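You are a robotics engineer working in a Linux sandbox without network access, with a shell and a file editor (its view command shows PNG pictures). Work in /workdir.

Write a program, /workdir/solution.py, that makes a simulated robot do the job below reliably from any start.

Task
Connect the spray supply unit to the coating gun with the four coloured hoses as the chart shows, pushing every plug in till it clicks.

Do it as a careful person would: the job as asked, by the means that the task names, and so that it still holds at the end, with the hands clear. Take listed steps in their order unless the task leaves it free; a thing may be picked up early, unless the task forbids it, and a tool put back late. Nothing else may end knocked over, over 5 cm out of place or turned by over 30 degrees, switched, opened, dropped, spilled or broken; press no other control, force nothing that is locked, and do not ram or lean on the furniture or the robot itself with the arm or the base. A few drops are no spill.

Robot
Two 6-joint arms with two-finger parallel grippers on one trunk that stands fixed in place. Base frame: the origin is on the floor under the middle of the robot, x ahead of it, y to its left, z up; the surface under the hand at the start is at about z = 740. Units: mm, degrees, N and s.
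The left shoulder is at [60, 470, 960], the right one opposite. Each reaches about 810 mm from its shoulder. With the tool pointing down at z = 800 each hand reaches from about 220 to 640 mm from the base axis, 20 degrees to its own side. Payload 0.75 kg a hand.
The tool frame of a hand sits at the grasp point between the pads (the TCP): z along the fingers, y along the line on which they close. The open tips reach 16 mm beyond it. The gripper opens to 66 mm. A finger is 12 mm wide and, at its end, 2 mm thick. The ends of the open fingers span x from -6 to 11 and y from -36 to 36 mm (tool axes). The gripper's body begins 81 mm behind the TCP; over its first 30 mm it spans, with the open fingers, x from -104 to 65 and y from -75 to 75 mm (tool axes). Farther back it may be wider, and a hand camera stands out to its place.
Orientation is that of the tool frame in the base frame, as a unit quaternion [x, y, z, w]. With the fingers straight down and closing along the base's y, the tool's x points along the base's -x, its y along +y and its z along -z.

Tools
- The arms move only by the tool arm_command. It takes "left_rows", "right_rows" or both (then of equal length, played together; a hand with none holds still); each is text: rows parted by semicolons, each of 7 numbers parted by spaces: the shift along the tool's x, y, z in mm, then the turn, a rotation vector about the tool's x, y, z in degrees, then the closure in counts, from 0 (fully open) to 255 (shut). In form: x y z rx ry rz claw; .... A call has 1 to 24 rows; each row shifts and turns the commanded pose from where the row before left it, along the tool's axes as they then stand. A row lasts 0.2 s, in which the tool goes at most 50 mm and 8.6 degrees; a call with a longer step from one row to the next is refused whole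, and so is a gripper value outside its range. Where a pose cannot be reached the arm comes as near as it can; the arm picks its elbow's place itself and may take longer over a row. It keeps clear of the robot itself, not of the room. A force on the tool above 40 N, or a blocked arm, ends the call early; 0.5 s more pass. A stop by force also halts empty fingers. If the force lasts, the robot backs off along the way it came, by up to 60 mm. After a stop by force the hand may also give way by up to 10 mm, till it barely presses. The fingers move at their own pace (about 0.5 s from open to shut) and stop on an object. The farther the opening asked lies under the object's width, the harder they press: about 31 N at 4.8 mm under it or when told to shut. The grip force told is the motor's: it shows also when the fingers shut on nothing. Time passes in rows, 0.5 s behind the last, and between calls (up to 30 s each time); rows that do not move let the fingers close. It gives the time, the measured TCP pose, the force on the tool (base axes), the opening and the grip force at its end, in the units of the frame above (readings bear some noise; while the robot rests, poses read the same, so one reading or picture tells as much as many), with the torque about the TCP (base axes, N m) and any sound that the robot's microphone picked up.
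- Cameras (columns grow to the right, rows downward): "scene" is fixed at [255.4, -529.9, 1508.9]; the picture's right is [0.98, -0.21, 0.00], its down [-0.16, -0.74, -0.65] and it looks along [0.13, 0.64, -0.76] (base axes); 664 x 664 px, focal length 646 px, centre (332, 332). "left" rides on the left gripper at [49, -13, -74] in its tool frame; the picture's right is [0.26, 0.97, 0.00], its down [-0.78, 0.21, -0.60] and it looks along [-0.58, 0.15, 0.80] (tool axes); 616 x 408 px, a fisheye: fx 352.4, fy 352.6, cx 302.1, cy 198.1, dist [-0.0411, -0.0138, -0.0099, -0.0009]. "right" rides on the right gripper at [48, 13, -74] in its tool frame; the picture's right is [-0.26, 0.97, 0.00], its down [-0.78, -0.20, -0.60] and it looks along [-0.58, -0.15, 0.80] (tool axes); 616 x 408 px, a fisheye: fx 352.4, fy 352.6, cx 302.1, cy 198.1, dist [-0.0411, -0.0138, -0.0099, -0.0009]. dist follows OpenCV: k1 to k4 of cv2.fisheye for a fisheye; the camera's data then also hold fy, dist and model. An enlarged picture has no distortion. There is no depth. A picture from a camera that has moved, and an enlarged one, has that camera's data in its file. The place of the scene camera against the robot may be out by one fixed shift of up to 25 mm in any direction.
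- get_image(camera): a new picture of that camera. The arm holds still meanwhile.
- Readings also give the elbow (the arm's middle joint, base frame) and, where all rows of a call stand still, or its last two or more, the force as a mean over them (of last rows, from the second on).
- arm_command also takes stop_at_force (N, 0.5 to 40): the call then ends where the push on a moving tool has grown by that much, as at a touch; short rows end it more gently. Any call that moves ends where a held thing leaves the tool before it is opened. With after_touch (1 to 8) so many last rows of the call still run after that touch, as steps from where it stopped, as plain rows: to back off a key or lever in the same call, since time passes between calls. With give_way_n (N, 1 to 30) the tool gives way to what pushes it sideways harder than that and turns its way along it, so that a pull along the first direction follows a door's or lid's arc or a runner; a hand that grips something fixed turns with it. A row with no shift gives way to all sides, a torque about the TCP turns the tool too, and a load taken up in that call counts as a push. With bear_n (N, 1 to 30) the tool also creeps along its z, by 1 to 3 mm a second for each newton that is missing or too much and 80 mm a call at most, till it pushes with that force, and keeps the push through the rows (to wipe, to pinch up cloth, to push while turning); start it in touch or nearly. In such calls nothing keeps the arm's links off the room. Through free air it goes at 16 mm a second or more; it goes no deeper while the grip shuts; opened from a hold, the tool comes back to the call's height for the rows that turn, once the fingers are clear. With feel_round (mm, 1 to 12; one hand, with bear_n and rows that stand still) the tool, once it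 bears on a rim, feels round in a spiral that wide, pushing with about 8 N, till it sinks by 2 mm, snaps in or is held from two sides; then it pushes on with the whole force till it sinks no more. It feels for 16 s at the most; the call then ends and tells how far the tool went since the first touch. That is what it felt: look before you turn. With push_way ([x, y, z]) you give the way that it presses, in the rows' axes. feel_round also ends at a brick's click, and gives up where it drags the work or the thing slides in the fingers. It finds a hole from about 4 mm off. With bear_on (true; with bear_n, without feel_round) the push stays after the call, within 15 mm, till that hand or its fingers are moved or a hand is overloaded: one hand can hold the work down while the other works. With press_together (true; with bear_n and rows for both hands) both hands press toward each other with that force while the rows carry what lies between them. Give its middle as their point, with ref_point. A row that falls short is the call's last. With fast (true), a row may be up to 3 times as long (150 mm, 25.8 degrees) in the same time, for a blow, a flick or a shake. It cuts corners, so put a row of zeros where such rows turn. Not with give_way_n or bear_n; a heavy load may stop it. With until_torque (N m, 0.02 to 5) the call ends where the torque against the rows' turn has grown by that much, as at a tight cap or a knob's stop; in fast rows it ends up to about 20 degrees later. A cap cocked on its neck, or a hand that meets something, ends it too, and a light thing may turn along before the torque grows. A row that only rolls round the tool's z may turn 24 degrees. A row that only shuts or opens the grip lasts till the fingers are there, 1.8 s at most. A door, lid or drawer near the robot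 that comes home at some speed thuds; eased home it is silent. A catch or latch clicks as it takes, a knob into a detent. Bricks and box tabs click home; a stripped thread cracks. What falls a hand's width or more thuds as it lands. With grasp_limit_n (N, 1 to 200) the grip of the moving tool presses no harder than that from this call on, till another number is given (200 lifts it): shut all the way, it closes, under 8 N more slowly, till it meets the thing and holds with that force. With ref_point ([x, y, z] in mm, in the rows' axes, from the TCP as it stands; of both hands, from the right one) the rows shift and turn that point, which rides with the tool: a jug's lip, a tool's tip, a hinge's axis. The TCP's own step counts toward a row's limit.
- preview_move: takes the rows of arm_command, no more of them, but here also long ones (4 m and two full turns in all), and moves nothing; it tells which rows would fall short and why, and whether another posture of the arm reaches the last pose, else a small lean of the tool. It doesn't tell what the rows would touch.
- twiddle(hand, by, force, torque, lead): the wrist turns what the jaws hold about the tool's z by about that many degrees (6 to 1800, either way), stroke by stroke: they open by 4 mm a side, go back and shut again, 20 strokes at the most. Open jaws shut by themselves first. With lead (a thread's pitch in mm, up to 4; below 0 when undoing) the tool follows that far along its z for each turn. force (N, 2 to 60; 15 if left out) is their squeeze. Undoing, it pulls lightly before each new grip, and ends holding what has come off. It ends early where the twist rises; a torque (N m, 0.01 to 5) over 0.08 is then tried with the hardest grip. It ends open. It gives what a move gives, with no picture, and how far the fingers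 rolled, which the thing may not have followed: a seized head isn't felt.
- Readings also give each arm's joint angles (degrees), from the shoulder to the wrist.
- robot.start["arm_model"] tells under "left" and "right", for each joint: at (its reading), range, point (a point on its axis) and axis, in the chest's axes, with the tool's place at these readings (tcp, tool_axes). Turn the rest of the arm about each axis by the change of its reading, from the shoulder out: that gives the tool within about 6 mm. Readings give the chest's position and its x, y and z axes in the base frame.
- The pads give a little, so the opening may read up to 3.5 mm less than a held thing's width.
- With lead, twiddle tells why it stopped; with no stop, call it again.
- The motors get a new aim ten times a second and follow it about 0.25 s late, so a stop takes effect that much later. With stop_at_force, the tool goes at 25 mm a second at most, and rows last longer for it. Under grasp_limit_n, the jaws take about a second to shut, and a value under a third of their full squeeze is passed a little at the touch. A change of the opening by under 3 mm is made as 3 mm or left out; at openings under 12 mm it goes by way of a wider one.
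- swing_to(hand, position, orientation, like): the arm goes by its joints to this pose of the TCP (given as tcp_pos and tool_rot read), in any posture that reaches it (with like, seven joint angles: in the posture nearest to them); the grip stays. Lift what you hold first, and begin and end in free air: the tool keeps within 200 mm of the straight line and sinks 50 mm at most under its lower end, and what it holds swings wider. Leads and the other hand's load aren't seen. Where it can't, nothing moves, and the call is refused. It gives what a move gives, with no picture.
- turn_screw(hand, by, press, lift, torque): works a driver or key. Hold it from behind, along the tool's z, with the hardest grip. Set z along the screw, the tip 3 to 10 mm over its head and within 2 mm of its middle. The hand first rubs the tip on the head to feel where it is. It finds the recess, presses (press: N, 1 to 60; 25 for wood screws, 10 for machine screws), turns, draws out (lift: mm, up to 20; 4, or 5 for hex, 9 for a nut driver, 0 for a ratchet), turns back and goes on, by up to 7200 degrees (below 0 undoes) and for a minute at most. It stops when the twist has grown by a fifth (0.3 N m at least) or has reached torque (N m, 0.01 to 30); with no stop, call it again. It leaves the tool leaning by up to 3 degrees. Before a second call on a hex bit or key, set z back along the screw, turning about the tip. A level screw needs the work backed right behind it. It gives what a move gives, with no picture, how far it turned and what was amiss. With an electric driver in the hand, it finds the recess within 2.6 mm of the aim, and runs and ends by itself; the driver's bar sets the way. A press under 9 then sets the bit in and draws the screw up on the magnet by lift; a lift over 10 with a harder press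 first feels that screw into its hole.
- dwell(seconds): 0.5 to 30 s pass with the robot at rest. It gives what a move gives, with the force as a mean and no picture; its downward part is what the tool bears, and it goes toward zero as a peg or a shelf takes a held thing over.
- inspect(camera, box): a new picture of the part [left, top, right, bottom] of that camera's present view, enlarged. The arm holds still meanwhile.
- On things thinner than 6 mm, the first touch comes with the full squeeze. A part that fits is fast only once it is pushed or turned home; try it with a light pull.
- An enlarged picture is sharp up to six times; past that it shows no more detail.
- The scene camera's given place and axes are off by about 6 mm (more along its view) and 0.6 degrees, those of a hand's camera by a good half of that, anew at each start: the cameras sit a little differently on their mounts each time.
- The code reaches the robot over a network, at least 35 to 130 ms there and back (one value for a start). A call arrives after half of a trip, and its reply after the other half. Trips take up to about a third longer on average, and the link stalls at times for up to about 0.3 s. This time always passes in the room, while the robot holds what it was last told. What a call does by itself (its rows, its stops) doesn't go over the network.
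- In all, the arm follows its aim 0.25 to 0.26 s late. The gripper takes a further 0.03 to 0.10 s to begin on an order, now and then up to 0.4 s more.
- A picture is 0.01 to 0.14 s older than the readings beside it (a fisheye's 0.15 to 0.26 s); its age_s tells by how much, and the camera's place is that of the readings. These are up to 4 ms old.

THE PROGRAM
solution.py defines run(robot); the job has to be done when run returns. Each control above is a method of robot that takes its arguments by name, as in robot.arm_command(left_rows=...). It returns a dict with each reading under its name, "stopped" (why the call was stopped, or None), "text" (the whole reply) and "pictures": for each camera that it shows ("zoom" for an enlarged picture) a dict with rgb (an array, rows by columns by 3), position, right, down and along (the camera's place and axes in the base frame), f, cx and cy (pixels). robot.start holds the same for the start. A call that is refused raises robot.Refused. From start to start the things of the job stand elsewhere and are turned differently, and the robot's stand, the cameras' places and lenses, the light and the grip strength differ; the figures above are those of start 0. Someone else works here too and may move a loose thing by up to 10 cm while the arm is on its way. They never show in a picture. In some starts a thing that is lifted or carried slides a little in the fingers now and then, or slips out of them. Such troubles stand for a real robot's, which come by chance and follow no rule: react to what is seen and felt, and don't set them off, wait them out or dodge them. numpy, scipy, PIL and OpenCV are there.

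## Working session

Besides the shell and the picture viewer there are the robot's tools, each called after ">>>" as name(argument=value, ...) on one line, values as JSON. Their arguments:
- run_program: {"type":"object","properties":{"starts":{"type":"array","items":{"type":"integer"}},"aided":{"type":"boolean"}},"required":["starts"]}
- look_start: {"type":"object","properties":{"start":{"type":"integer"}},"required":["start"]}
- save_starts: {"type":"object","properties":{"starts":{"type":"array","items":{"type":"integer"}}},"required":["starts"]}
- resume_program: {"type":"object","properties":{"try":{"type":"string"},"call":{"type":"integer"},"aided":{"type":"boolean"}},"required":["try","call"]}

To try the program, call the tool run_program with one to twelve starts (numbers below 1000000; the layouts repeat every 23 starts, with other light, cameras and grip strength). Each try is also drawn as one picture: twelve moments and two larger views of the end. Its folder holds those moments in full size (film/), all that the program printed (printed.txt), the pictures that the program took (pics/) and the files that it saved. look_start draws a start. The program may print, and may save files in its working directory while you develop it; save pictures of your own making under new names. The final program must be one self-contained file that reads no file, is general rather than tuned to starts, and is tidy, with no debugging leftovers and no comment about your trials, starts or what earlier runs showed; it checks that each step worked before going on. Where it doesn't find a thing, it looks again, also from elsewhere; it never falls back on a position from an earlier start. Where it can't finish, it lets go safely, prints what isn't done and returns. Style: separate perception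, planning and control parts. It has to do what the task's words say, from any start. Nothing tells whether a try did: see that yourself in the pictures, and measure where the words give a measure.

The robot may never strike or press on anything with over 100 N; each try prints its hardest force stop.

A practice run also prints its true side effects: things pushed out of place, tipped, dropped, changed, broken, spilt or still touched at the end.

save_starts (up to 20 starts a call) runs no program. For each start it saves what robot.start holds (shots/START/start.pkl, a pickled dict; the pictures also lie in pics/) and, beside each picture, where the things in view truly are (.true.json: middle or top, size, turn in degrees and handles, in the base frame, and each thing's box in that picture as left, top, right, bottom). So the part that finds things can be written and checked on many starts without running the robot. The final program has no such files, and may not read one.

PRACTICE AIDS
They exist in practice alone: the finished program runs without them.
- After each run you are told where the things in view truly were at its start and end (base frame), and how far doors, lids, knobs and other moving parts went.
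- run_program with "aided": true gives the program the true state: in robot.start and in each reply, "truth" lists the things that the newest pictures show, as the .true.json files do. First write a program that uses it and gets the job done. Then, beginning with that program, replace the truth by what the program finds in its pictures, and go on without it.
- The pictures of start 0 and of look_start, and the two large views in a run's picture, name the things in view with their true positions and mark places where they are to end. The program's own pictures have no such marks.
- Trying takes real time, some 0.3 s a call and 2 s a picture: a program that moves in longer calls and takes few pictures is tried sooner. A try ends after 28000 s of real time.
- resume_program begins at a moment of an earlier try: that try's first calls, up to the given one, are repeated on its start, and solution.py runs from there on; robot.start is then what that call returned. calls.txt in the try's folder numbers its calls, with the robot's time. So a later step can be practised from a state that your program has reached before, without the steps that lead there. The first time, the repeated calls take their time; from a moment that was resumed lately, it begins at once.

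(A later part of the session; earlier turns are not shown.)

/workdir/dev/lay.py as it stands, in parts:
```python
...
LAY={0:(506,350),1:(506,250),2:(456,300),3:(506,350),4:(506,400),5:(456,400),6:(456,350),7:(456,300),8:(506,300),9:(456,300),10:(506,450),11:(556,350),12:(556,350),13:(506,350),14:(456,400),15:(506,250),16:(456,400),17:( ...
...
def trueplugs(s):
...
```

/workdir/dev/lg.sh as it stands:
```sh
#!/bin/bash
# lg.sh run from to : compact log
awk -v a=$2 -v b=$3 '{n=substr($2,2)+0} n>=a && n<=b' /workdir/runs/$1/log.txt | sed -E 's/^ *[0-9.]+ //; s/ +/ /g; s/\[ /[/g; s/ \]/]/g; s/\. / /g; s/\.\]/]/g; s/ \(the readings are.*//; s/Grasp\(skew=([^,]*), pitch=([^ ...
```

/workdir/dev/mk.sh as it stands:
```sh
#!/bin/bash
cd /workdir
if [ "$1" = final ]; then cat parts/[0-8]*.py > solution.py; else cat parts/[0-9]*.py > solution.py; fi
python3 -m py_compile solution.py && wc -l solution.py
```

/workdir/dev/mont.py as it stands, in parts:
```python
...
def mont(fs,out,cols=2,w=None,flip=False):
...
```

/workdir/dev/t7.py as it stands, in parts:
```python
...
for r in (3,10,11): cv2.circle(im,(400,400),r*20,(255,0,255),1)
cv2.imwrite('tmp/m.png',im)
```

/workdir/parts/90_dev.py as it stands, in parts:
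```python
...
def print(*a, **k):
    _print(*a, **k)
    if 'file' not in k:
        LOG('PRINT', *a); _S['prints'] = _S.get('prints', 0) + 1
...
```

```bash
cd /workdir; cat parts/90_dev.py; cat parts/95_exp.py; cat dev/lay.py
```

```text
# ---- development hooks
import pickle, time, traceback, os
np.set_printoptions(suppress=True, precision=1, linewidth=200)
_log = open('log.txt', 'w', buffering=1)
_S = dict(n=0, truth=None, t=0, calls=0)
def LOG(*a): print('%5.1f #%d' % (_S['t'], _S['calls']), *a, file=_log)
def _dots(im, uv, col=(255, 0, 255), r=1.2):
    for u in np.reshape(uv, (-1, 2)):
        if np.abs(u).max() < 5000: cv2.circle(im, (int(round(u[0] * 16)), int(round(u[1] * 16))), int(r * 16), col, -1, cv2.LINE_AA, 4)
    return im
def _im(v):
    if '_dbg' not in v.picture:
        v.picture['_dbg'] = v.rgb[..., ::-1].copy()
    return v.picture['_dbg']
def _save(v): cv2.imwrite('v%03d.jpg' % v.picture.get('_n', 0), _im(v)[::-1, ::-1])
def _tr(v, colour, p):
    t = v.picture.get('_truth')
    if isinstance(t, dict): t = t.get('things', t)
    c = [o for o in t or [] if o['name'] == colour + ' hose plug']
    if not c: return ''
    o = min(c, key=lambda o: np.linalg.norm(np.array(o['centre']) - p))
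    return 'TRUE %s yaw %s tilt %s ERR %s' % (o['centre'], o['yaw'] + 90, o['tilt'], p - o['centre'])
def _wrap(owner, name, after=None, before=None):
    get = owner.__getitem__ if isinstance(owner, dict) else lambda n: getattr(owner, n)
    f = get(name)
    def g(*a, **k):
        if before: before(*a, **k)
        r = f(*a, **k)
        if after: after(r, *a, **k)
        return r
    if isinstance(owner, dict): owner[name] = g
    else: setattr(owner, name, g)
def _plug(r, v, colour, prior, *a):
    p, su, ma = r; loc = v.hand.inverse() @ p
    LOG('  fit_plug v%d' % v.picture.get('_n', 0), colour, p.p, 'head %.1f tilt %.1f' % (p.heading, np.degrees(np.arcsin(p.R[2, 0]))), 'moved', p.p - prior.p, 'inhand', loc.p, 'pitch %.1f sup %.2f match %.2f' % (np.degrees(np.arcsin(loc.R[2, 0])), su, ma), _tr(v, colour, p.p))
    _dots(_im(v), v.project(p.place(plug_outline(v, p)[:, :3]))); _save(v)
def _plugs(r, v, colour, *a):
    for p, m in r:
        LOG('  found v%d' % v.picture.get('_n', 0), colour, p.p, 'head %.0f match %.2f' % (p.heading, m), _tr(v, colour, p.p))
        _dots(_im(v), v.project(p.place(np.array([[x, 0, 0.] for x in (0, 10, 20, 25, 30)]))), (0, 255, 255))
    _save(v)
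def _ring(r, v, guess, radius, spread, *a):
    if spread[0] == 6: LOG('  fit_ring v%d' % v.picture.get('_n', 0), r[0], 'guess', guess, 'sup %.2f' % r[1])
    v.picture['_sup'] = max(v.picture.get('_sup', 0), r[1]); _S['sup'] = v.picture['_sup']
    if spread[0] < 6 and r[1] < v.picture['_sup']: return
    _dots(_im(v), v.project(arc(r[0], radius, Y_AXIS, Z_AXIS, np.arange(0, 360, 15))[:, :3]), (255, 0, 0)); _save(v)
def _rings(r, v, *a):
    _dots(_im(v), v.project(r), (0, 255, 0), 2); _save(v)
def _clut(r, v, *a):
    _dots(_im(v), v.project(r), (0, 128, 255), .6); _save(v)
_G = globals()
_wrap(_G, 'fit_plug', _plug); _wrap(_G, 'find_plugs', _plugs); _wrap(_G, 'fit_ring', _ring); _wrap(_G, 'find_rings', _rings); _wrap(_G, 'clutter', _clut)
_wrap(_G, 'socket_row', lambda r, v, u: LOG('  row', u, np.reshape(r, (-1, 3))[:, :2].ravel()))
_wrap(_G, 'measure_mount', lambda r, v: LOG('  mount', r.p))
_wrap(_G, 'find_in_socket', _plugs); _wrap(_G, 'stand_out', lambda r, v, c, *a: LOG('  stand_out', c, '%.1f' % r))
_wrap(_G, 'likeness', lambda r, *a: _S.setdefault('lk', []).append(round(float(r), 2))); _wrap(_G, 'read_column', lambda r, *a: LOG('  column', r and {k: int(v) for k, v in r.items()}, _S.pop('lk')))
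_wrap(_G, 'chart_fields', lambda r, *a: LOG('  fields', [(c, p.mean((0, 1))) for c, p in r.items()]))
_wrap(_G, 'plan_spot', lambda r, *a: LOG('  spot', r and (r.p, r.heading)))
_wrap(Bench, 'add_rings', lambda r, b, *a: LOG('  bench', b.middles, a[0], a[3], 'off', b.chains[a[0]].given.rest - b.chains[a[0]].rest, (b.chains[a[0]].given.tool.inverse() @ b.chains[a[0]].tool).p))
def _mv(r, arm, *stops, **k):
    g = stops[-1]
    LOG(' ', arm.side[0], 'move', g.p, arm.chain.angles(g), 'err', arm.pose.p - g.p, turn_of(arm.pose.R @ g.R.T), 'F', arm.force, 'open', arm.opening)
_wrap(Arm, 'move', _mv)
def _push(r, arm, g, pt, f):
    q = arm.chain.solve(g, arm.joints)[0]; h = _S.get('home') or g
    LOG(' ', arm.side[0], 'push', f, 'off', arm.pose.p - h.p, turn_of(arm.pose.R @ h.R.T), 'dq', np.round(10 * (arm.joints - q)), 'F', arm.force, arm.sounds, arm.stopped or '')
_wrap(Arm, 'push', _push)
_wrap(Arm, 'can_go', lambda r, arm, *s: r or LOG('  CANNOT GO', arm.side, s[-1].p, arm.chain.angles(s[-1]), _S['text'][:230]))
_raw = open('raw.txt', 'w', buffering=1)
def _take(r, arm, reply):
    if not hasattr(arm, 'command'): return
    c = arm.chain.given.solve(arm.command, arm.joints)[0]; sl = arm.chain.forward(arm.joints)[1]
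    arm.tau = sl.T @ np.r_[arm.force / 1000, np.array(reply[arm.side + '_moment']) / Chain.HAND_LENGTH]
    arm.dq = c - arm.joints
    _raw.write(' '.join([str(_S['calls']), '01'[arm.side == 'right'], '01'[bool(arm.stopped)]] + ['%.3f' % x for x in (*arm.joints, *arm.dq, *arm.tau, *arm.force)]) + '\n')
_wrap(Arm, 'take_in', _take)
_wrap(Arm, 'grip', lambda r, arm, o: LOG(' ', arm.side[0], 'grip', o, arm.opening))
_wrap(Arm, 'relax', lambda r, arm: LOG(' ', arm.side[0], 'relax', arm.pose.p, arm.force))
def _look(v, arm, *a):
    pickle.dump(({k: x for k, x in v.picture.items() if k not in ('_dbg', 'rgb')}, v.hand.p, v.hand.R, v.mount.p, v.mount.R, v.opening, arm.side, {k: m for k, m in arm.bench.middles.items()}), open('v%03d.pkl' % v.picture['_n'], 'wb'))
    cv2.imwrite('r%03d.png' % v.picture['_n'], v.rgb[..., ::-1]); _save(v)
_wrap(Arm, 'look', _look)
_wrap(Job, 'plan', lambda r, j, l, o: LOG('  plan', r.side, r.grasp, 'cost %.1f' % r.cost, r.plugs_in, len(o)))
_wrap(Job, 'connect', before=lambda j, l: LOG('CONNECT', l, l.tries))
_wrap(Job, 'push_home', before=lambda j, arm, grip, socket, roll: _S.update(home=plugging_pose(grip, socket, roll)) or LOG('  PUSH socket', socket, 'sup %.2f' % _S.get('sup', 0), 'vs bench', socket - min((l.socket for l in j.links), key=lambda s: np.linalg.norm(s - socket)), 'roll %.0f' % roll, 'grip', grip.p, arm.chain.angles(grip)))
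_print = print
class _Cut(BaseException): pass
def print(*a, **k):
    _print(*a, **k)
    if 'file' not in k:
        LOG('PRINT', *a); _S['prints'] = _S.get('prints', 0) + 1
def _enc(o):
    if isinstance(o, _Robot): return ('@robot',)
    if isinstance(o, Bench) and _S.get('inb'): return ('@bench',)
    if isinstance(o, View): return None
    if isinstance(o, Chain): return ('@chain', o.side, o.rest, o.tool.p, o.tool.R)
    if type(o).__name__ in _G and type(o) is _G[type(o).__name__] and type(o).__module__ == Pose.__module__:
        return ('@obj', type(o).__name__, {k: _enc(v) for k, v in o.__dict__.items() if k not in ('sightings', 'other')})
    if isinstance(o, dict): return {k: _enc(v) for k, v in o.items()}
    if isinstance(o, list): return [_enc(v) for v in o]
    return o
def _dec(o, robot):
    if isinstance(o, tuple) and o and isinstance(o[0], str):
        if o[0] == '@robot': return robot
        if o[0] == '@chain':
            c = Chain(robot.start, o[1]).corrected(np.zeros(12)); c.rest = o[2]; c.tool = Pose(o[3], o[4]); return c
        if o[0] == '@obj':
            x = object.__new__(_G[o[1]]); x.__dict__.update({k: _dec(v, robot) for k, v in o[2].items()}); return x
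    if isinstance(o, dict): return {k: _dec(v, robot) for k, v in o.items()}
    if isinstance(o, list): return [_dec(v, robot) for v in o]
    return o
def _dump(name):
    def f(job, *a):
        pickle.dump((name, _enc(job), _enc(list(a)), dict(_S, truth=None, home=None)), open('s%03d.pkl' % _S['calls'], 'wb'))
    return f
for _n in ('connect', 'push_home'): _wrap(Job, _n, before=_dump(_n))
def _load(robot, folder, call):
    name, job, args, S = pickle.load(open(f'/workdir/runs/{folder}/s{call:03d}.pkl', 'rb'))
    robot.start = pickle.load(open(f'/workdir/runs/{folder}/start.pkl', 'rb'))
    _S.update(calls=S['calls'], t=S['t'])
    job = _dec(job, robot); args = _dec(args, robot); job.bench.sightings = []
    for arm in job.arms.values(): arm.bench = job.bench
    for a, b in zip(job.links[::2], job.links[1::2]): a.other, b.other = b, a
    return job, [job.arms[a.side] if isinstance(a, Arm) else next(l for l in job.links if str(l) == str(a)) if isinstance(a, Link) else a for a in args]
class _Robot:
    def __init__(s, r): s._r = r; s.start = r.start; s.Refused = r.Refused
    def __getattr__(s, name):
        def f(**k):
            if _S.get('prints', 0) >= MAXPRINT or time.time() - _S['t0'] > MAXTIME: raise _Cut()
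            t = time.time()
            r = getattr(s._r, name)(**k); _S['calls'] += 1; _S['t'] = r.get('t', _S['t'])
            _T[name] = _T.get(name, np.zeros(2)) + [1, time.time() - t]
            for p in (r.get('pictures') or {}).values():
                p['_n'] = _S['calls']; p['_truth'] = r.get('truth')
            _S['text'] = r['text']; h = re.findall(r'heard: .*', r['text'])
            if h or r.get('stopped'): LOG('   ', h, r.get('stopped'))
            return r
        return f
_run = run; _T = {}
MAXPRINT, MAXTIME = 5, 1800
def run(robot):
    _S['t0'] = time.time(); robot = _Robot(robot)
    try:
        if 'experiment' in _G: experiment(robot)
        else: _run(robot)
    except _Cut: _print('CUT')
    except Exception: _print(traceback.format_exc())
    if 'arm_model' in robot.start: pickle.dump({k: v for k, v in robot.start.items()}, open('start.pkl', 'wb'))
    _print('real %.0f s from %s, sim %.0f s, %d calls' % (time.time() - _S['t0'], time.strftime('%H:%M:%S', time.gmtime(_S['t0'])), _S['t'], _S['calls']), _T)
def experiment(robot):
    job, (link,) = _load(robot, '027_start51', 164)
    arm = job.arms['left']
    plug = lying([448.9, 405.9, 752.6], 71.1)
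    for g in (Grasp(0,-15,-38,-31,15), Grasp(0,0,-38,-31,15), Grasp(0,15,-38,-31,15), Grasp(0,-15,-30,-31,15), Grasp(0,-15,-20,-31,15)):
        for b in (70, 36, 0):
            h = backed(plug @ g.hand, b)
            ok = arm.can_go(h)
            _print(g.pitch, g.roll, b, ok, 'stretch %.0f' % arm.chain.stretch(h), arm.chain.solve(h, arm.joints)[0], _S['text'][:330] if not ok else '')
    for p in ([269.5, 363.8, 967.1], [269.5, 489.4, 967.1], [300, 400, 967.]):
        h = Pose(np.array(p), tool_axes(0, -18)); ok = arm.can_go(h)
        _print(p, ok, 'stretch %.0f' % arm.chain.stretch(h), _S['text'][:330] if not ok else '')
from h import *
LAY={0:(506,350),1:(506,250),2:(456,300),3:(506,350),4:(506,400),5:(456,400),6:(456,350),7:(456,300),8:(506,300),9:(456,300),10:(506,450),11:(556,350),12:(556,350),13:(506,350),14:(456,400),15:(506,250),16:(456,400),17:(506,250),18:(506,300),19:(456,300),20:(456,250),21:(506,300),22:(506,350)}
WIRE={'blue':(0,2),'yellow':(1,0),'red':(2,3),'white':(3,1)}
def truebench(s):
    X,Y=LAY[s%23]; b=Bench(start(s%23)); b.middles={'supply':np.array([X+.5,Y-104.5]),'gun':np.array([X+.5,Y-350.])}; return b
def trueplugs(s):
    th={}
    for f in glob.glob(f'/workdir/shots/{s}/pics/*.true.json'):
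        for o in json.load(open(f))['things']:
            if 'plug' in o['name']: th[(o['name'].split()[0],tuple(o['centre']))]=o
    out=[]
    for (c,p),o in th.items():
        h=(o['yaw']+90+90)%180-90   # -90..90
        h=h if (np.sin(np.radians(h))>0)==(p[1]>100) else h+180
        out.append((c,lying(p,(h+180)%360-180)))
    return out
if __name__=='__main__':
  for s in range(23):
    st=start(s); b=truebench(s); ch={k:Chain(st,k) for k in ('left','right')}; row=[]
    for c,p in sorted(trueplugs(s),key=lambda t:(t[1].p[1]<100,t[0])):
        u='supply' if p.p[1]>100 else 'gun'; so=b.socket(u,WIRE[c][u=='gun'])
        pl=[plan_plugging(k,p,np.zeros((0,3)),so,b.boxes()) for k in ch.values()]; pl=min([x for x in pl if x],key=lambda x:x.cost,default=None)
        f=lambda x:'%s(%d,%d,%d,%d)%.0f'%(x.side[0].upper(),x.grasp.skew,x.grasp.pitch,x.grasp.roll,x.grasp.along,x.cost) if x else 'NONE'
        t=c[0]+':'+f(pl)
        if pl is None or pl.cost>10:
            q=[plan_shifting(k,p,np.zeros((0,3)),b.boxes()) for k in ch.values()]; t+='>'+f(min([x for x in q if x],key=lambda x:x.cost,default=None))
        row.append(t)
    print(s,' '.join(row))
```

```bash
cd /workdir; rm -f parts/95_exp.py; dev/mk.sh; ls runs | tail -30; ls runs/027_start46 | grep -v '^[vrs][0-9]' ; ls runs/027_start46/film; cat dev/mont.py; cat dev/free.py; cat dev/ends.py; cat dev/push2.py
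```

```text
1781 solution.py
022_start6
022_start7
023_start0
023_start11
023_start12
023_start13
023_start17
023_start19
023_start22
023_start3
023_start4
023_start7
023_start8
023_start9
024_start17
025_start17
026_start17
027_start46
027_start47
027_start48
027_start49
027_start50
027_start51
027_start53
027_start55
027_start58
027_start61
027_start65
027_start68
028_start51
calls.txt
film
film.png
log.txt
pics
printed.txt
raw.txt
solution.py
start.pkl
00_0s.png
01_25s.png
02_51s.png
03_78s.png
04_105s.png
05_134s.png
06_158s.png
07_200s.png
08_255s.png
09_316s.png
10_371s.png
11_450s.png
import sys,cv2,numpy as np
def mont(fs,out,cols=2,w=None,flip=False):
    ims=[]
    for f in fs:
        im=cv2.imread(f) if isinstance(f,str) else f
        if flip: im=np.ascontiguousarray(im[::-1,::-1])
        if w: im=cv2.resize(im,(w,int(im.shape[0]*w/im.shape[1])),interpolation=cv2.INTER_AREA if w<im.shape[1] else cv2.INTER_CUBIC)
        if isinstance(f,str): cv2.putText(im,f.split('/')[-1][:-4],(5,15),0,.5,(0,255,255),1)
        ims.append(im)
    W=max(i.shape[1] for i in ims); rows=[]
    for k in range(0,len(ims),cols):
        g=ims[k:k+cols]; H=max(i.shape[0] for i in g); r=np.zeros((H,W*cols,3),np.uint8)
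        for j,i in enumerate(g): r[:i.shape[0],j*W:j*W+i.shape[1]]=i
        rows.append(r)
    cv2.imwrite(out,np.vstack(rows))
if __name__=='__main__':
    a=sys.argv[1:]
    mont(a[4:],a[0],int(a[1]),int(a[2]) or None,a[3]=='1')
import sys,pickle,glob,re,numpy as np
from lay import LAY,trueplugs
rows=[]
for r in sys.argv[1:]:
    s=int(r.split('start')[1]); X,Y=LAY[s%23]
    L=open(r+'/log.txt').read().split('\n')
    con=[(int(l.split('#')[1].split()[0]),l.split()[3],l.split()[10]) for l in L if ' CONNECT ' in l]
    snaps=[int(l.split('#')[1].split()[0]) for l in L if 'heard: snap' in l or "'snap'" in l]
    T={}
    for f in glob.glob(r+'/v*.pkl'):
        T[int(f[-7:-4])]=pickle.load(open(f,'rb'))[0].get('_truth') or []
    seen=set(); P0={}
    for c,p in trueplugs(s%23): P0[c,'supply' if p.p[1]>100 else 'gun']=p.p-[X,Y,740]
    for k,(n,c,u) in enumerate(con):
        if c in seen: continue
        end=con[k+1][0] if k+1<len(con) else 999
        if not any(n<m<=end for m in snaps): continue
        seen.add(c); o='gun' if u=='supply' else 'supply'
        got=None
        for m in sorted(T):
            if m<=end: continue
            q=[np.array(t['centre'])-[X,Y,740] for t in T[m] if t['name']==c+' hose plug' and t['centre'][2]<760]
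            if q: got=(m-end,q[0]); break
        if got and (c,u) in P0 and (c,o) in P0:
            rows.append((P0[c,o][0],'%s L%-2d %-6s %-6s #%d first %5d %5d  far %5d %5d -> %5d %5d z%d (after %d calls)'%(r.split('/')[-1][:3],s%23,c,u,len(seen),*P0[c,u][:2],*P0[c,o][:2],*got[1],got[0])))
for x,t in sorted(rows):
    if x<-135: print(t)
import sys,pickle,glob,numpy as np
from lay import LAY
# true x of every plug against the face, as the pictures of a run went by
for run in sys.argv[2:]:
    s=int(run.split('start')[1]); X,Y=LAY[s%23]; last={}
    ev={}
    for l in open(f'/workdir/runs/{run}/log.txt'):
        if 'CONNECT' in l or 'PRINT' in l or ("heard: snap" in l): ev.setdefault(int(l.split('#')[1].split()[0]),[]).append(l.split(None,2)[2].strip().replace('hose to socket ','').replace(' of the','')[:50])
    out=[]
    for n in range(600):
        try: t=pickle.load(open(f'/workdir/runs/{run}/v{n:03d}.pkl','rb'))[0].get('_truth') or []
        except FileNotFoundError: t=[]
        for o in t:
            if o['name'].startswith(sys.argv[1]+' spray'):
                c=np.array(o['centre'])-[X,Y,740]
                if np.abs(c-last.get(0,1e9)).max()>8: out.append(f"#{n} mid {c.astype(int).tolist()}"); last[0]=c
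        out+=['\n'+e for e in ev.get(n,[])]
    print(run,' '.join(out))
import sys,re,numpy as np
num=lambda s:[float(x) for x in re.findall(r'-?\d+\.?\d*',s)]
rows=[]
for r in sys.argv[1:]:
    L=open(r+'/log.txt').read().split('\n')
    for i,l in enumerate(L):
        if 'PUSH socket' not in l: continue
        fp=[x for x in L[max(0,i-4):i] if 'fit_plug' in x][-1]
        tr=re.search(r'ERR (\[.*?\])',fp); ty=re.search(r'head (\S+) tilt (\S+).*yaw (\S+) tilt (\S+)',fp)
        so=num(re.search(r'socket (\[.*?\])',l)[1]); roll=num(re.search(r'roll (\S+)',l)[1])[0]
        mv=[];ps=[];snap=False
        for x in L[i+1:i+30]:
            if 'snap' in x: snap=True
            if ' move ' in x:
                if len(mv)<2: mv.append(x)
                else: break
            if ' push ' in x:
                if 'push -' in x: break
                ps.append(x)
            if ' grip ' in x and 'PUSH' not in x: break
        if len(mv)<2: continue
        e=[num(re.search(r'err (\[.*?\])',x)[1]) for x in mv]; op=[num(x.split('open')[1])[0] for x in mv]
        F=np.hypot(*num(re.search(r'F (\[.*?\])',mv[0])[1])[:2])
        off=num(re.search(r'off (\[.*?\])',ps[0])[1]) if ps else [0,0,0]
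        da=[((float(ty[3])-float(ty[1])+90)%180-90),float(ty[4])-90-float(ty[2])] if ty else [0,0]
        rows.append((not snap,len(ps),'%s %s %s%4.0f,%4.0f r%3.0f F%2.0f e15 %4.1f %4.1f %4.1f e6 %4.1f %4.1f %4.1f op %.1f %.1f off %4.1f %4.1f %4.1f da %3.0f %3.0f n%d %s'%(r.split('start')[1],l.split()[1],mv[0].split()[2],so[0],so[1],roll,F,*e[0],*e[1],*op,*off,*da,len(ps),'ok' if snap else 'FAIL')))
rows.sort(key=lambda t:t[:2])
import collections; print(collections.Counter(t[:2] for t in rows))
one=[t for t in rows if t[:2]==(False,1)]
for t in one[::max(1,len(one)//14)]+[t for t in rows if t[:2]!=(False,1)]: print(t[2])
```

View /workdir/start0/pics/000_scene.png

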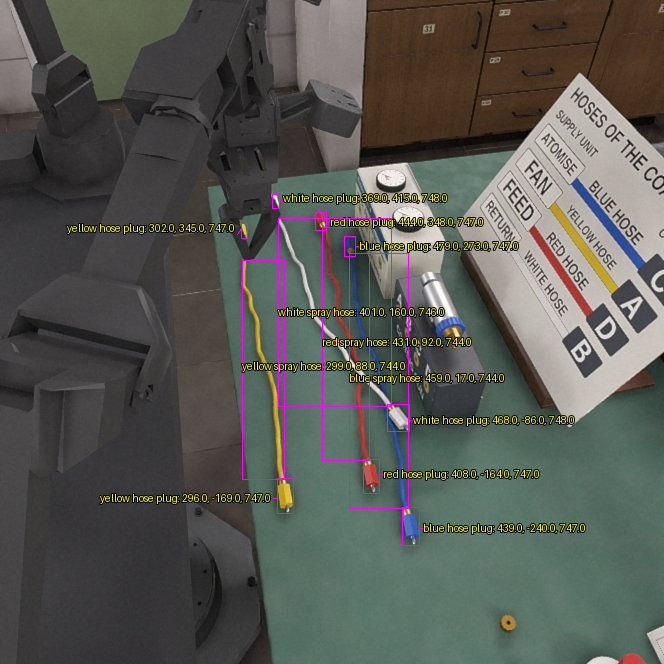

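```bash
cd /workdir; python3 - <<'E'
import cv2,glob,sys
sys.path.insert(0,'dev')
from mont import mont
ims=[]
for s in (46,47,48,49,50,51,53,55,58,61,65,68):
    f=sorted(glob.glob(f'runs/027_start{s}/film/*'))[-1]
    im=cv2.imread(f); 
    cv2.putText(im,str(s),(5,25),0,1,(0,255,255),2)
    ims.append(im)
print(ims[0].shape)
mont(ims,'tmp/m.png',4,420)
E
cd dev; python3 - <<'E'
from lay import *
for s in range(23):
    X,Y=LAY[s]; d={}
    for c,p in trueplugs(s): d[c,'s' if p.p[1]>100 else 'g']=(int(p.p[0]-X),int(p.p[1]-Y),int(p.heading))
    print(s,(X,Y),' '.join('%s %s %s'%(c[0],d.get((c,'s')),d.get((c,'g'))) for c in ('yellow','white','red','blue')))
E
```

```text
(400, 640, 3)
0 (506, 350) y (-204, -5, 89) (-210, -519, -91) w (-137, 65, 92) (-38, -436, -71) r (-62, -2, 92) (-98, -514, -92) b (-27, -77, 85) (-67, -590, -94)
1 (506, 250) y (-212, 57, 91) (-205, -456, -89) w (-163, -2, 92) (-143, -515, -88) r (-48, 12, 92) (-25, -501, -87) b (-73, -93, 94) (-35, -605, -85)
2 (456, 300) y (-195, -35, 88) (-210, -548, -92) w (-161, 95, 89) (-174, -419, -91) r (-81, -112, 99) (26, -614, -74) b (-52, 0, 89) (-43, -513, -82)
3 (506, 350) y (-214, -93, 100) (-81, -588, -73) w (-172, -22, 96) (-145, -533, -95) r (-99, 3, 102) (6, -499, -78) b (-121, -95, 83) (-162, -606, -87)
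4 (506, 400) y (-200, 2, 89) (-210, -511, -91) w (-24, 92, 83) (-74, -419, -89) r (-93, -85, 88) (-115, -598, -92) b (-59, -4, 106) (-13, -514, -92)
5 (456, 400) y (-212, -9, 89) (-220, -523, -91) w (-57, -1, 92) (-30, -513, -87) r (-10, 80, 91) (-118, -421, -102) b (-101, -79, 89) (-167, -587, -103)
6 (456, 350) y (-229, 0, 89) (-227, -514, -89) w (-191, 65, 91) (-181, -449, -89) r (-83, 79, 91) (-72, -435, -89) b (-63, -53, 94) (-25, -565, -86)
7 (456, 300) y (-222, 1, 92) (-198, -512, -87) w (-165, 1, 92) (-140, -512, -87) r (-26, 59, 96) (-38, -453, -99) b (-120, -55, 103) (-2, -554, -78)
8 (506, 300) y (-209, 79, 89) (-209, -435, -88) w (-177, -7, 91) (-60, -497, -58) r (-32, -15, 92) (-3, -528, -87) b (-193, -88, 94) (-185, -602, -89)
9 (456, 300) y (-220, -44, 91) (-208, -557, -89) w (-148, 52, 86) (-179, -461, -94) r (-69, 38, 89) (-90, -474, -98) b (-54, 109, 89) (-14, -401, -82)
10 (506, 450) y (-219, -110, 94) (-185, -622, -85) w (-218, 72, 97) (-165, -439, -88) r (-36, -48, 75) (-129, -550, -85) b (-151, 98, 100) (-22, -399, -72)
11 (556, 350) y (-225, -24, 92) (-202, -537, -87) w (-91, 52, 83) (-156, -457, -97) r (-31, 95, 76) (-85, -412, -89) b (-9, -42, 87) (-32, -556, -88)
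12 (556, 350) y (-205, -4, 89) (-217, -517, -91) w (-152, -13, 91) (-147, -526, -89) r (-128, 12, 122) (-14, -476, -97) b (-66, 100, 85) (-122, -411, -88)
13 (506, 350) y (-217, 37, 89) (-224, -476, -91) w (-51, 102, 76) (-172, -397, -104) r (-113, -21, 96) (-22, -526, -80) b (-46, -54, 83) (-102, -564, -89)
14 (456, 400) y (-201, -103, 95) (-154, -614, -85) w (-177, -18, 92) (-147, -531, -87) r (-58, 28, 87) (-90, -482, -102) b (-53, -51, 89) (-82, -560, -88)
15 (506, 250) y (-215, -47, 96) (-158, -558, -84) w (-159, -27, 96) (-101, -537, -84) r (7, 87, 85) (-82, -413, -114) b (-52, -78, 87) (6, -585, -83)
16 (456, 400) y (-202, 44, 88) (-219, -469, -92) w (-90, 79, 82) (-158, -430, -98) r (-5, 62, 82) (-89, -441, -106) b (-62, -68, 92) (-46, -580, -91)
17 (506, 250) y (-151, -45, 61) (-164, -537, -75) w (-222, 79, 92) (-114, -419, -71) r (-102, -67, 87) (-71, -578, -85) b (-32, -88, 89) (-118, -595, -96)
18 (506, 300) y (-208, 28, 88) (-222, -486, -92) w (-170, 65, 91) (-160, -448, -89) r (-76, 33, 92) (-45, -479, -87) b (-139, -88, 105) (-76, -596, -89)
19 (456, 300) y (-220, 85, 92) (-200, -428, -88) w (-58, 56, 78) (-159, -447, -101) r (-21, -71, 71) (-4, -572, -80) b (-120, 83, 113) (-85, -420, -92)
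20 (456, 250) y (-194, -31, 92) (-167, -545, -82) w (-101, 72, 83) (-131, -440, -84) r (-65, -7, 88) (-83, -520, -92) b (-49, 54, 92) (-33, -459, -88)
21 (506, 300) y (-209, -77, 96) (-157, -588, -84) w (-99, 33, 89) (-51, -477, -77) r (-55, -34, 96) (-76, -542, -98) b (-4, 67, 92) (-133, -422, -117)
22 (506, 350) y (-208, 48, 88) (-223, -465, -92) w (-112, 107, 80) (-163, -402, -96) r (-29, -79, 84) (-85, -590, -94) b (-64, -73, 76) (-6, -566, -66)
```

View /workdir/tmp/m.png

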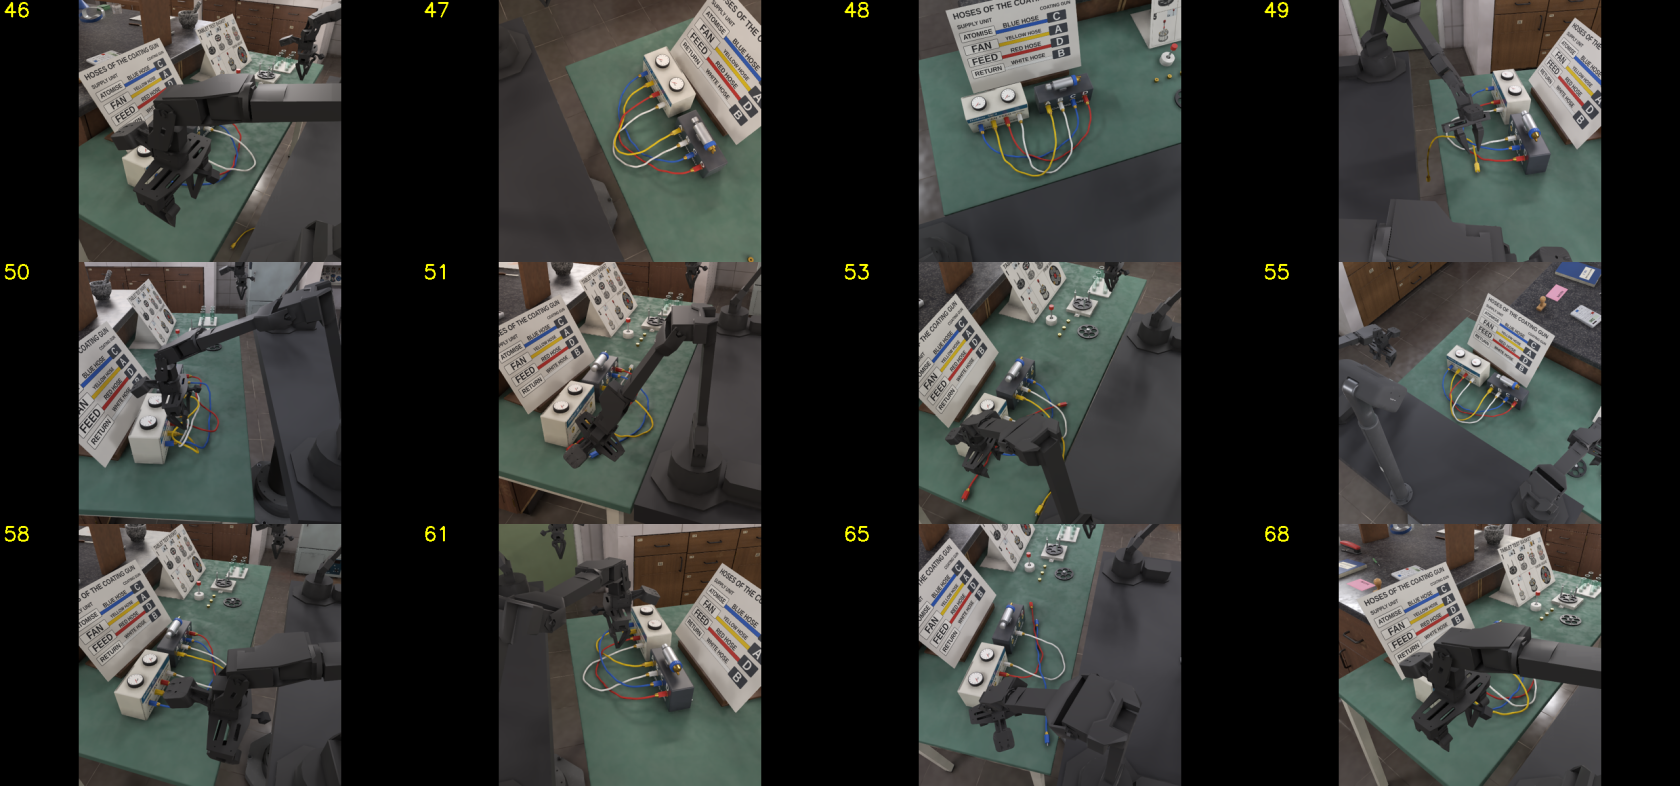

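```bash
cd /workdir; grep -E 'CONNECT|PRINT|stand_out' runs/027_start61/log.txt | cut -c1-90 | awk '{$1="";print}' | tr '\n' ';' | sed 's/hose to socket //g; s/ of the//g; s/ unit//g'; echo; grep -E 'CONNECT|PRINT' runs/027_start50/log.txt | cut -c1-90 | awk '{$1="";print}' | tr '\n' ';' | sed 's/hose to socket //g; s/ of the//g; s/ unit//g'; echo; ls runs/027_start61/v2*.jpg | xargs -n1 basename | tr '\n' ' '
```

```text
 #37 CONNECT white 4 supply 1; #59 CONNECT white 2 gun 1; #83 CONNECT yellow 1 gun 1; #105 CONNECT yellow 2 supply 1; #133 CONNECT red 4 gun 1; #156 CONNECT red 3 supply 1; #179 CONNECT red 3 supply 2; #201 CONNECT blue 1 supply 1; #241 PRINT blue 1 supply: the plug has moved too far in t; #241 CONNECT blue 1 supply 2; #246 PRINT blue 1 supply: the plug is no longer where it; #246 CONNECT blue 3 gun 1; #267 CONNECT blue 1 supply 3; #282 PRINT blue 1 supply: the fingers are 9 mm apart, so; #282 CONNECT blue 1 supply 4; #308 stand_out blue 3.4; #308 stand_out yellow 6.1; #308 stand_out red 1.8; #308 stand_out white 3.5; #311 stand_out blue 3.6; #311 stand_out yellow 9.6; #311 stand_out red 3.3; #311 stand_out white 1.5; #313 stand_out blue 6.2; #313 stand_out yellow 12.1; #313 stand_out red inf; #313 stand_out white 3.5; #315 stand_out blue 2.6; #315 stand_out yellow inf; #315 stand_out red 1.7; #315 stand_out white -0.1; #317 stand_out blue 3.9; #317 stand_out yellow 9.2; #317 stand_out red 3.7; #317 stand_out white 2.0; #317 PRINT yellow 1 gun: the plug is no longer home; #317 CONNECT yellow 1 gun 2; #348 stand_out blue 3.9; #348 stand_out yellow 6.8; #348 stand_out red 1.9; #348 stand_out white 3.8; #350 stand_out blue 5.4; #350 stand_out yellow 5.6; #350 stand_out red 0.7; #350 stand_out white inf; #353 stand_out blue 3.6; #353 stand_out yellow 8.4;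 #353 stand_out red 3.3; #353 stand_out white 1.5; #355 stand_out blue 4.4; #355 stand_out yellow 6.8; #355 stand_out red inf; #355 stand_out white 2.0; #357 stand_out blue 3.4; #357 stand_out yellow inf; #357 stand_out red 2.8; #357 stand_out white 1.0; #359 stand_out blue 3.6; #359 stand_out yellow 9.7; #359 stand_out red 3.5; #359 stand_out white 2.0; #359 PRINT yellow 1 gun: the plug is no longer home; #359 CONNECT yellow 1 gun 3;
 #33 CONNECT yellow 1 gun 1; #54 CONNECT yellow 2 supply 1; #77 CONNECT red 3 supply 1; #98 CONNECT white 2 gun 1; #119 CONNECT red 4 gun 1; #144 CONNECT white 4 supply 1; #168 CONNECT blue 3 gun 1; #187 CONNECT blue 3 gun 2; #210 CONNECT blue 1 supply 1; #251 PRINT blue 1 supply: the plug is no longer home; #253 CONNECT blue 1 supply 2; #278 PRINT blue 1 supply: the plug is no longer where it; #278 CONNECT blue 1 supply 3; #283 PRINT blue 1 supply: the plug is no longer where it; #283 CONNECT blue 1 supply 4; #288 PRINT blue 1 supply: the plug is no longer where it; #288 CONNECT blue 1 supply 5; #293 PRINT blue 1 supply: the plug is no longer where it; #293 CONNECT blue 1 supply 6;
v204.jpg v205.jpg v208.jpg v216.jpg v218.jpg v220.jpg v233.jpg v243.jpg v246.jpg v249.jpg v250.jpg v253.jpg v258.jpg v260.jpg v262.jpg v270.jpg v273.jpg v274.jpg v277.jpg v284.jpg v287.jpg v288.jpg v291.jpg v296.jpg v298.jpg 
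```

```bash
cd /workdir; ls runs/027_start50/v2*.jpg | xargs -n1 basename | tr '\n' ' '; W=170 dev/lg.sh 027_start61 201 245 | grep -v fit_ring | head -50; python3 dev/mont.py tmp/m.png 4 420 0 runs/027_start61/v{204,216,218,220,243,270,284,308}.jpg 
```

```text
v202.jpg v204.jpg v213.jpg v215.jpg v218.jpg v219.jpg v222.jpg v227.jpg v230.jpg v232.jpg v238.jpg v245.jpg v247.jpg v249.jpg v251.jpg v253.jpg v255.jpg v257.jpg v259.jpg v261.jpg v263.jpg v266.jpg v268.jpg v270.jpg v273.jpg v275.jpg v278.jpg v280.jpg v283.jpg v285.jpg v288.jpg v290.jpg v293.jpg #201 l move [460.8 124.9 866] [-0.1 23.7 0.2] err [0.2 -0.7 3.5] [0.3 -0.9 -0.6] F [14.3 -13.2 -6.4] open 25.7
#201 CONNECT blue hose to socket 1 of the supply unit 1
#202 plan left G(0,15,-20,-31,15) cost 6.7 False 0
#203 l move [415.1 131.8 847.6] [30 -10 0] err [1 2.4 2.2] [0.5 -0.7 -0.1] F [1.3 -2.3 4] open 65.7
#204 found v204 blue [431.8 173.2 748.5] head 95 match 0.63 TRUE [432.0, 170.0, 749.0] yaw 95.0 tilt 90 ERR [-0.2 3.2 -0.5]
#205 fit_plug v205 blue [430.9 173.3 751.2] head 95.2 tilt 3.3 moved [-0.9 0.2 2.7] inhand [-47.5 25.8 92.1] pitch -7.0 sup 0.48 match 0.63 TRUE [432.0, 170.0, 749.0] yaw
#206 plan left G(0,22,-10,-7,22) cost 5.2 True 381
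#206 spot (array([347 , 213.3, 748.5]), np.float64(89.99999999999999))
#207 l move [425 151.5 795.9] [95.2 22 -10] err [2.6 1.9 2.2] [0 -0.9 -0.1] F [1.4 -4 4.9] open 22.0
#208 fit_plug v208 blue [431.3 171.4 751.3] head 94.7 tilt -0.6 moved [0.4 -2 0.1] inhand [2.4 3.4 50.1] pitch 22.4 sup 0.78 match 0.83 TRUE [432.0, 170.0, 749.0] yaw 95.
#209 l move [427.5 156.5 779.6] [94.7 22 -10] err [1.6 -0.4 1.9] [-0.1 -0.3 -0.1] F [1.3 -1.5 5.2] open 21.7
#210 l move [427.5 156.5 779.6] [94.7 22 -10] err [0.8 0.2 1.2] [-0.1 -0.2 -0.1] F [4.1 -1.3 6.3] open 21.7
#211 l move [429.8 163.4 763.5] [94.7 22 -10] err [0.5 -2.2 2.6] [0.2 -0.3 -0.1] F [-0.1 -3.4 6.7] open 21.7
#212 l move [429.8 163.4 763.5] [94.7 22 -10] err [0 -1.8 1.4] [-0.2 -0 -0.2] F [13.4 -16.7 -5.5] open 21.7
#213 l move [429.8 163.4 763.5] [94.7 22 -10] err [0.4 -0.7 -0.3] [0.1 0 -0.1] F [-8.3 5.5 6.9] open 22.0
#214 l grip 0 15.2
#215 l move [423.2 141.4 813.2] [94.9 22.1 -10.1] err [-3.7 2.6 -10.7] [0.7 0.7 0] F [1.3 1.1 -11.3] open 15.2
#216 fit_plug v216 blue [421.5 153 789] head 94.2 tilt 2.9 moved [0.8 0.5 -3.6] inhand [-1.6 -0.3 16] pitch 19.9 sup 0.50 match 0.82 TRUE [422.0, 152.0, 787.0] yaw 95.0 t
#217 l move [443.8 212.2 804.4] [1.1 21.9 -0] err [-1.8 2.3 -2.2] [0 0.5 0.3] F [-9.8 5.6 5] open 13.9
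#218 fit_plug v218 blue [451.8 214.8 786.7] head 1.8 tilt 4.3 moved [2.3 0.2 -1.6] inhand [-3.2 -0.1 18.3] pitch 17.0 sup 0.60 match 0.85 TRUE [454.0, 212.0, 784.0] yaw 4
#219 l move [455 217 808.2] [-0.2 19 0.5] err [-5.7 -0.2 -4.1] [0.1 0.6 -0.2] F [-15.6 8.3 2.4] open 13.9
#220 fit_plug v220 blue [458.2 217.1 788.1] head 0.2 tilt 0.9 moved [0 0.1 -0.2] inhand [-3.2 0 18.5] pitch 17.5 sup 0.62 match 0.86 TRUE [460.0, 214.0, 786.0] yaw 0.0 ti
#220 PUSH socket [503.2 217.2 792.4] sup 0.59 vs bench [-3.8 0 1.9] roll 0 grip [-8.6 0 16.7] [-0.6 17.5 0.2]
#221 l move [468.2 217.1 808.5] [-0.6 19.5 0.6] err [-2 -1.5 -2.4] [0.7 0.9 -0.5] F [-16.6 6.8 4.2] open 13.9
#222 l move [476.7 217.1 808.5] [-0.6 19.5 0.6] err [-4.1 -3.3 -2.4] [0.3 0.6 -0.5] F [-19.6 6.7 3.2] open 13.9
#223 l push 6 off [-9.6 -3.9 -2.6] [0 0.7 0] dq [6 3 -1 6 4 1] F [1.5 -7.8 -1.4] [] 
#224 [] stopped in row 3 (left hand): force at 40 N
#224 l push 17 off [-9 -6.4 -0.1] [-0.3 0.9 -0] dq [9 -1 -0 13 7 -1] F [-0.3 -1.4 1.2] [] stopped in row 3 (left hand): force at 40 N
#225 [] stopped in row 3 (left hand): force at 40 N
#225 l push 20 off [-6.4 -7.5 2.4] [-0.4 0.6 0.3] dq [9 -1 -6 10 10 4] F [-2.5 -0.9 0.9] [] stopped in row 3 (left hand): force at 40 N
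#226 l push 20 off [-3.8 -3.2 -2.9] [0.2 -2 -0.3] dq [5 4 -3 -4 1 5] F [3.8 -9.2 -2] [] 
#227 [] stopped in row 3 (left hand): force at 40 N
#227 l push 20 off [-0.3 -6.3 4] [-0.3 -0.9 1.4] dq [5 -1 -5 -6 -2 4] F [2.6 -3.6 3.3] [] stopped in row 3 (left hand): force at 40 N
#228 l push 20 off [-0.4 -2 0.1] [0.2 -0.3 -1.6] dq [3 4 -7 -7 4 11] F [7.8 -8.5 -2.3] [] 
#229 l push 20 off [0.8 -1.8 4.7] [-0.2 1.3 -0.2] dq [1 -3 -2 -4 -1 2] F [2.8 -5.6 -2.6] [] 
#230 l push 24 off [-0.4 1.4 -0.7] [0.2 -0.1 0.3] dq [-1 2 -2 -4 1 4] F [8.1 -9.3 -3.1] [] 
#231 l push -2 off [-17.8 3.2 1.4] [0.1 -0.7 0.8] dq [-2 -2 1 -8 -2 9] F [0.3 -2.5 -4.3] [] 
#232 l move [455.2 217.1 808.5] [-0.6 19.5 0.6] err [5.3 1.2 5.6] [-0.1 -1.2 0.5] F [13.1 -9 -7.2] open 13.6
#233 fit_plug v233 blue [467 218.1 796.4] head 0.4 tilt 2.4 moved [-2.7 -0.3 -1.5] inhand [-0.1 -0.3 18.9] pitch 18.2 sup 0.25 match 0.05 TRUE [460.0, 216.0, 793.0] yaw -
#234 l move [457 218.2 814] [-0.1 20.7 0.5] err [1.3 1.1 1.1] [-0.1 -0.3 0.2] F [13.8 -10.5 -7.9] open 13.6
#235 l move [347 192.9 792.1] [90 22 0] err [6.6 1.8 3] [0.3 -0.7 0.6] F [0.8 -2 5.3] open 13.6
#236 l move [347 204.1 764.3] [90 22 0] err [4.7 -3.6 9.1] [-0.7 -1.1 -0] F [7.1 -12.8 17.6] open 13.6
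#237 l move [347 204.1 764.3] [90 22 0] err [4.5 -3.9 8.3] [-0.9 -1.5 -0.3] F [6.9 -10.3 20.2] open 13.6
#238 l move [347 204.1 764.3] [90 22 0] err [4.6 -3.1 8.4] [-0.9 -1 -0] F [-5.3 4 17.2] open 13.6
#239 l move [347 204.1 764.3] [90 22 0] err [4.1 -2.5 8.3] [-0.7 -1.1 -0.1] F [7.3 -6.5 21] open 13.6
#240 l grip 22 21.7
#241 l move [346.4 180.1 826.2] [89.9 22.4 -0] err [-5 5.5 -12.2] [1 1.1 0.4] F [0.1 0.9 -9.4] open 21.7
#241 PRINT blue hose to socket 1 of the supply unit: the plug has moved too far in the fingers
#241 CONNECT blue hose to socket 1 of the supply unit 2
#242 l move [315.7 215 972.8] [0 -18 0] err [-2.3 0.5 -6.1] [0.1 1.1 -0.1] F [-12.9 8.2 -2.9] open 66.0
```

View /workdir/tmp/m.png

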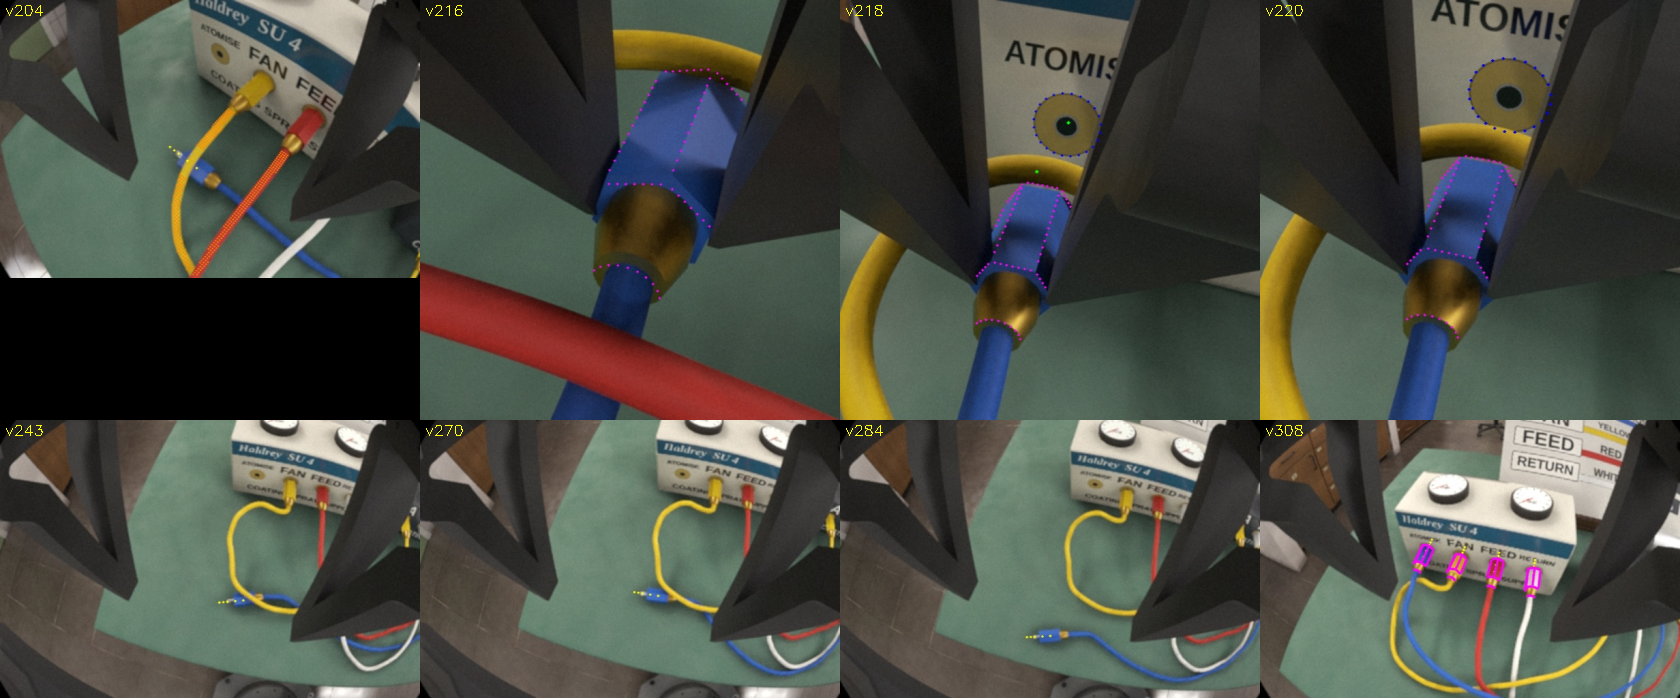

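```bash
cd /workdir; python3 dev/mont.py tmp/m.png 4 420 0 runs/027_start50/v{202,213,218,227,232,249,255,280}.jpg; ls runs/027_start50/v1*.jpg | xargs -n1 basename | tr '\n' ' '
```

```text
v101.jpg v102.jpg v105.jpg v110.jpg v112.jpg v114.jpg v122.jpg v125.jpg v126.jpg v129.jpg v134.jpg v136.jpg v138.jpg v147.jpg v150.jpg v151.jpg v154.jpg v159.jpg v161.jpg v163.jpg v171.jpg v172.jpg v175.jpg v177.jpg v190.jpg v191.jpg v194.jpg v199.jpg 
```

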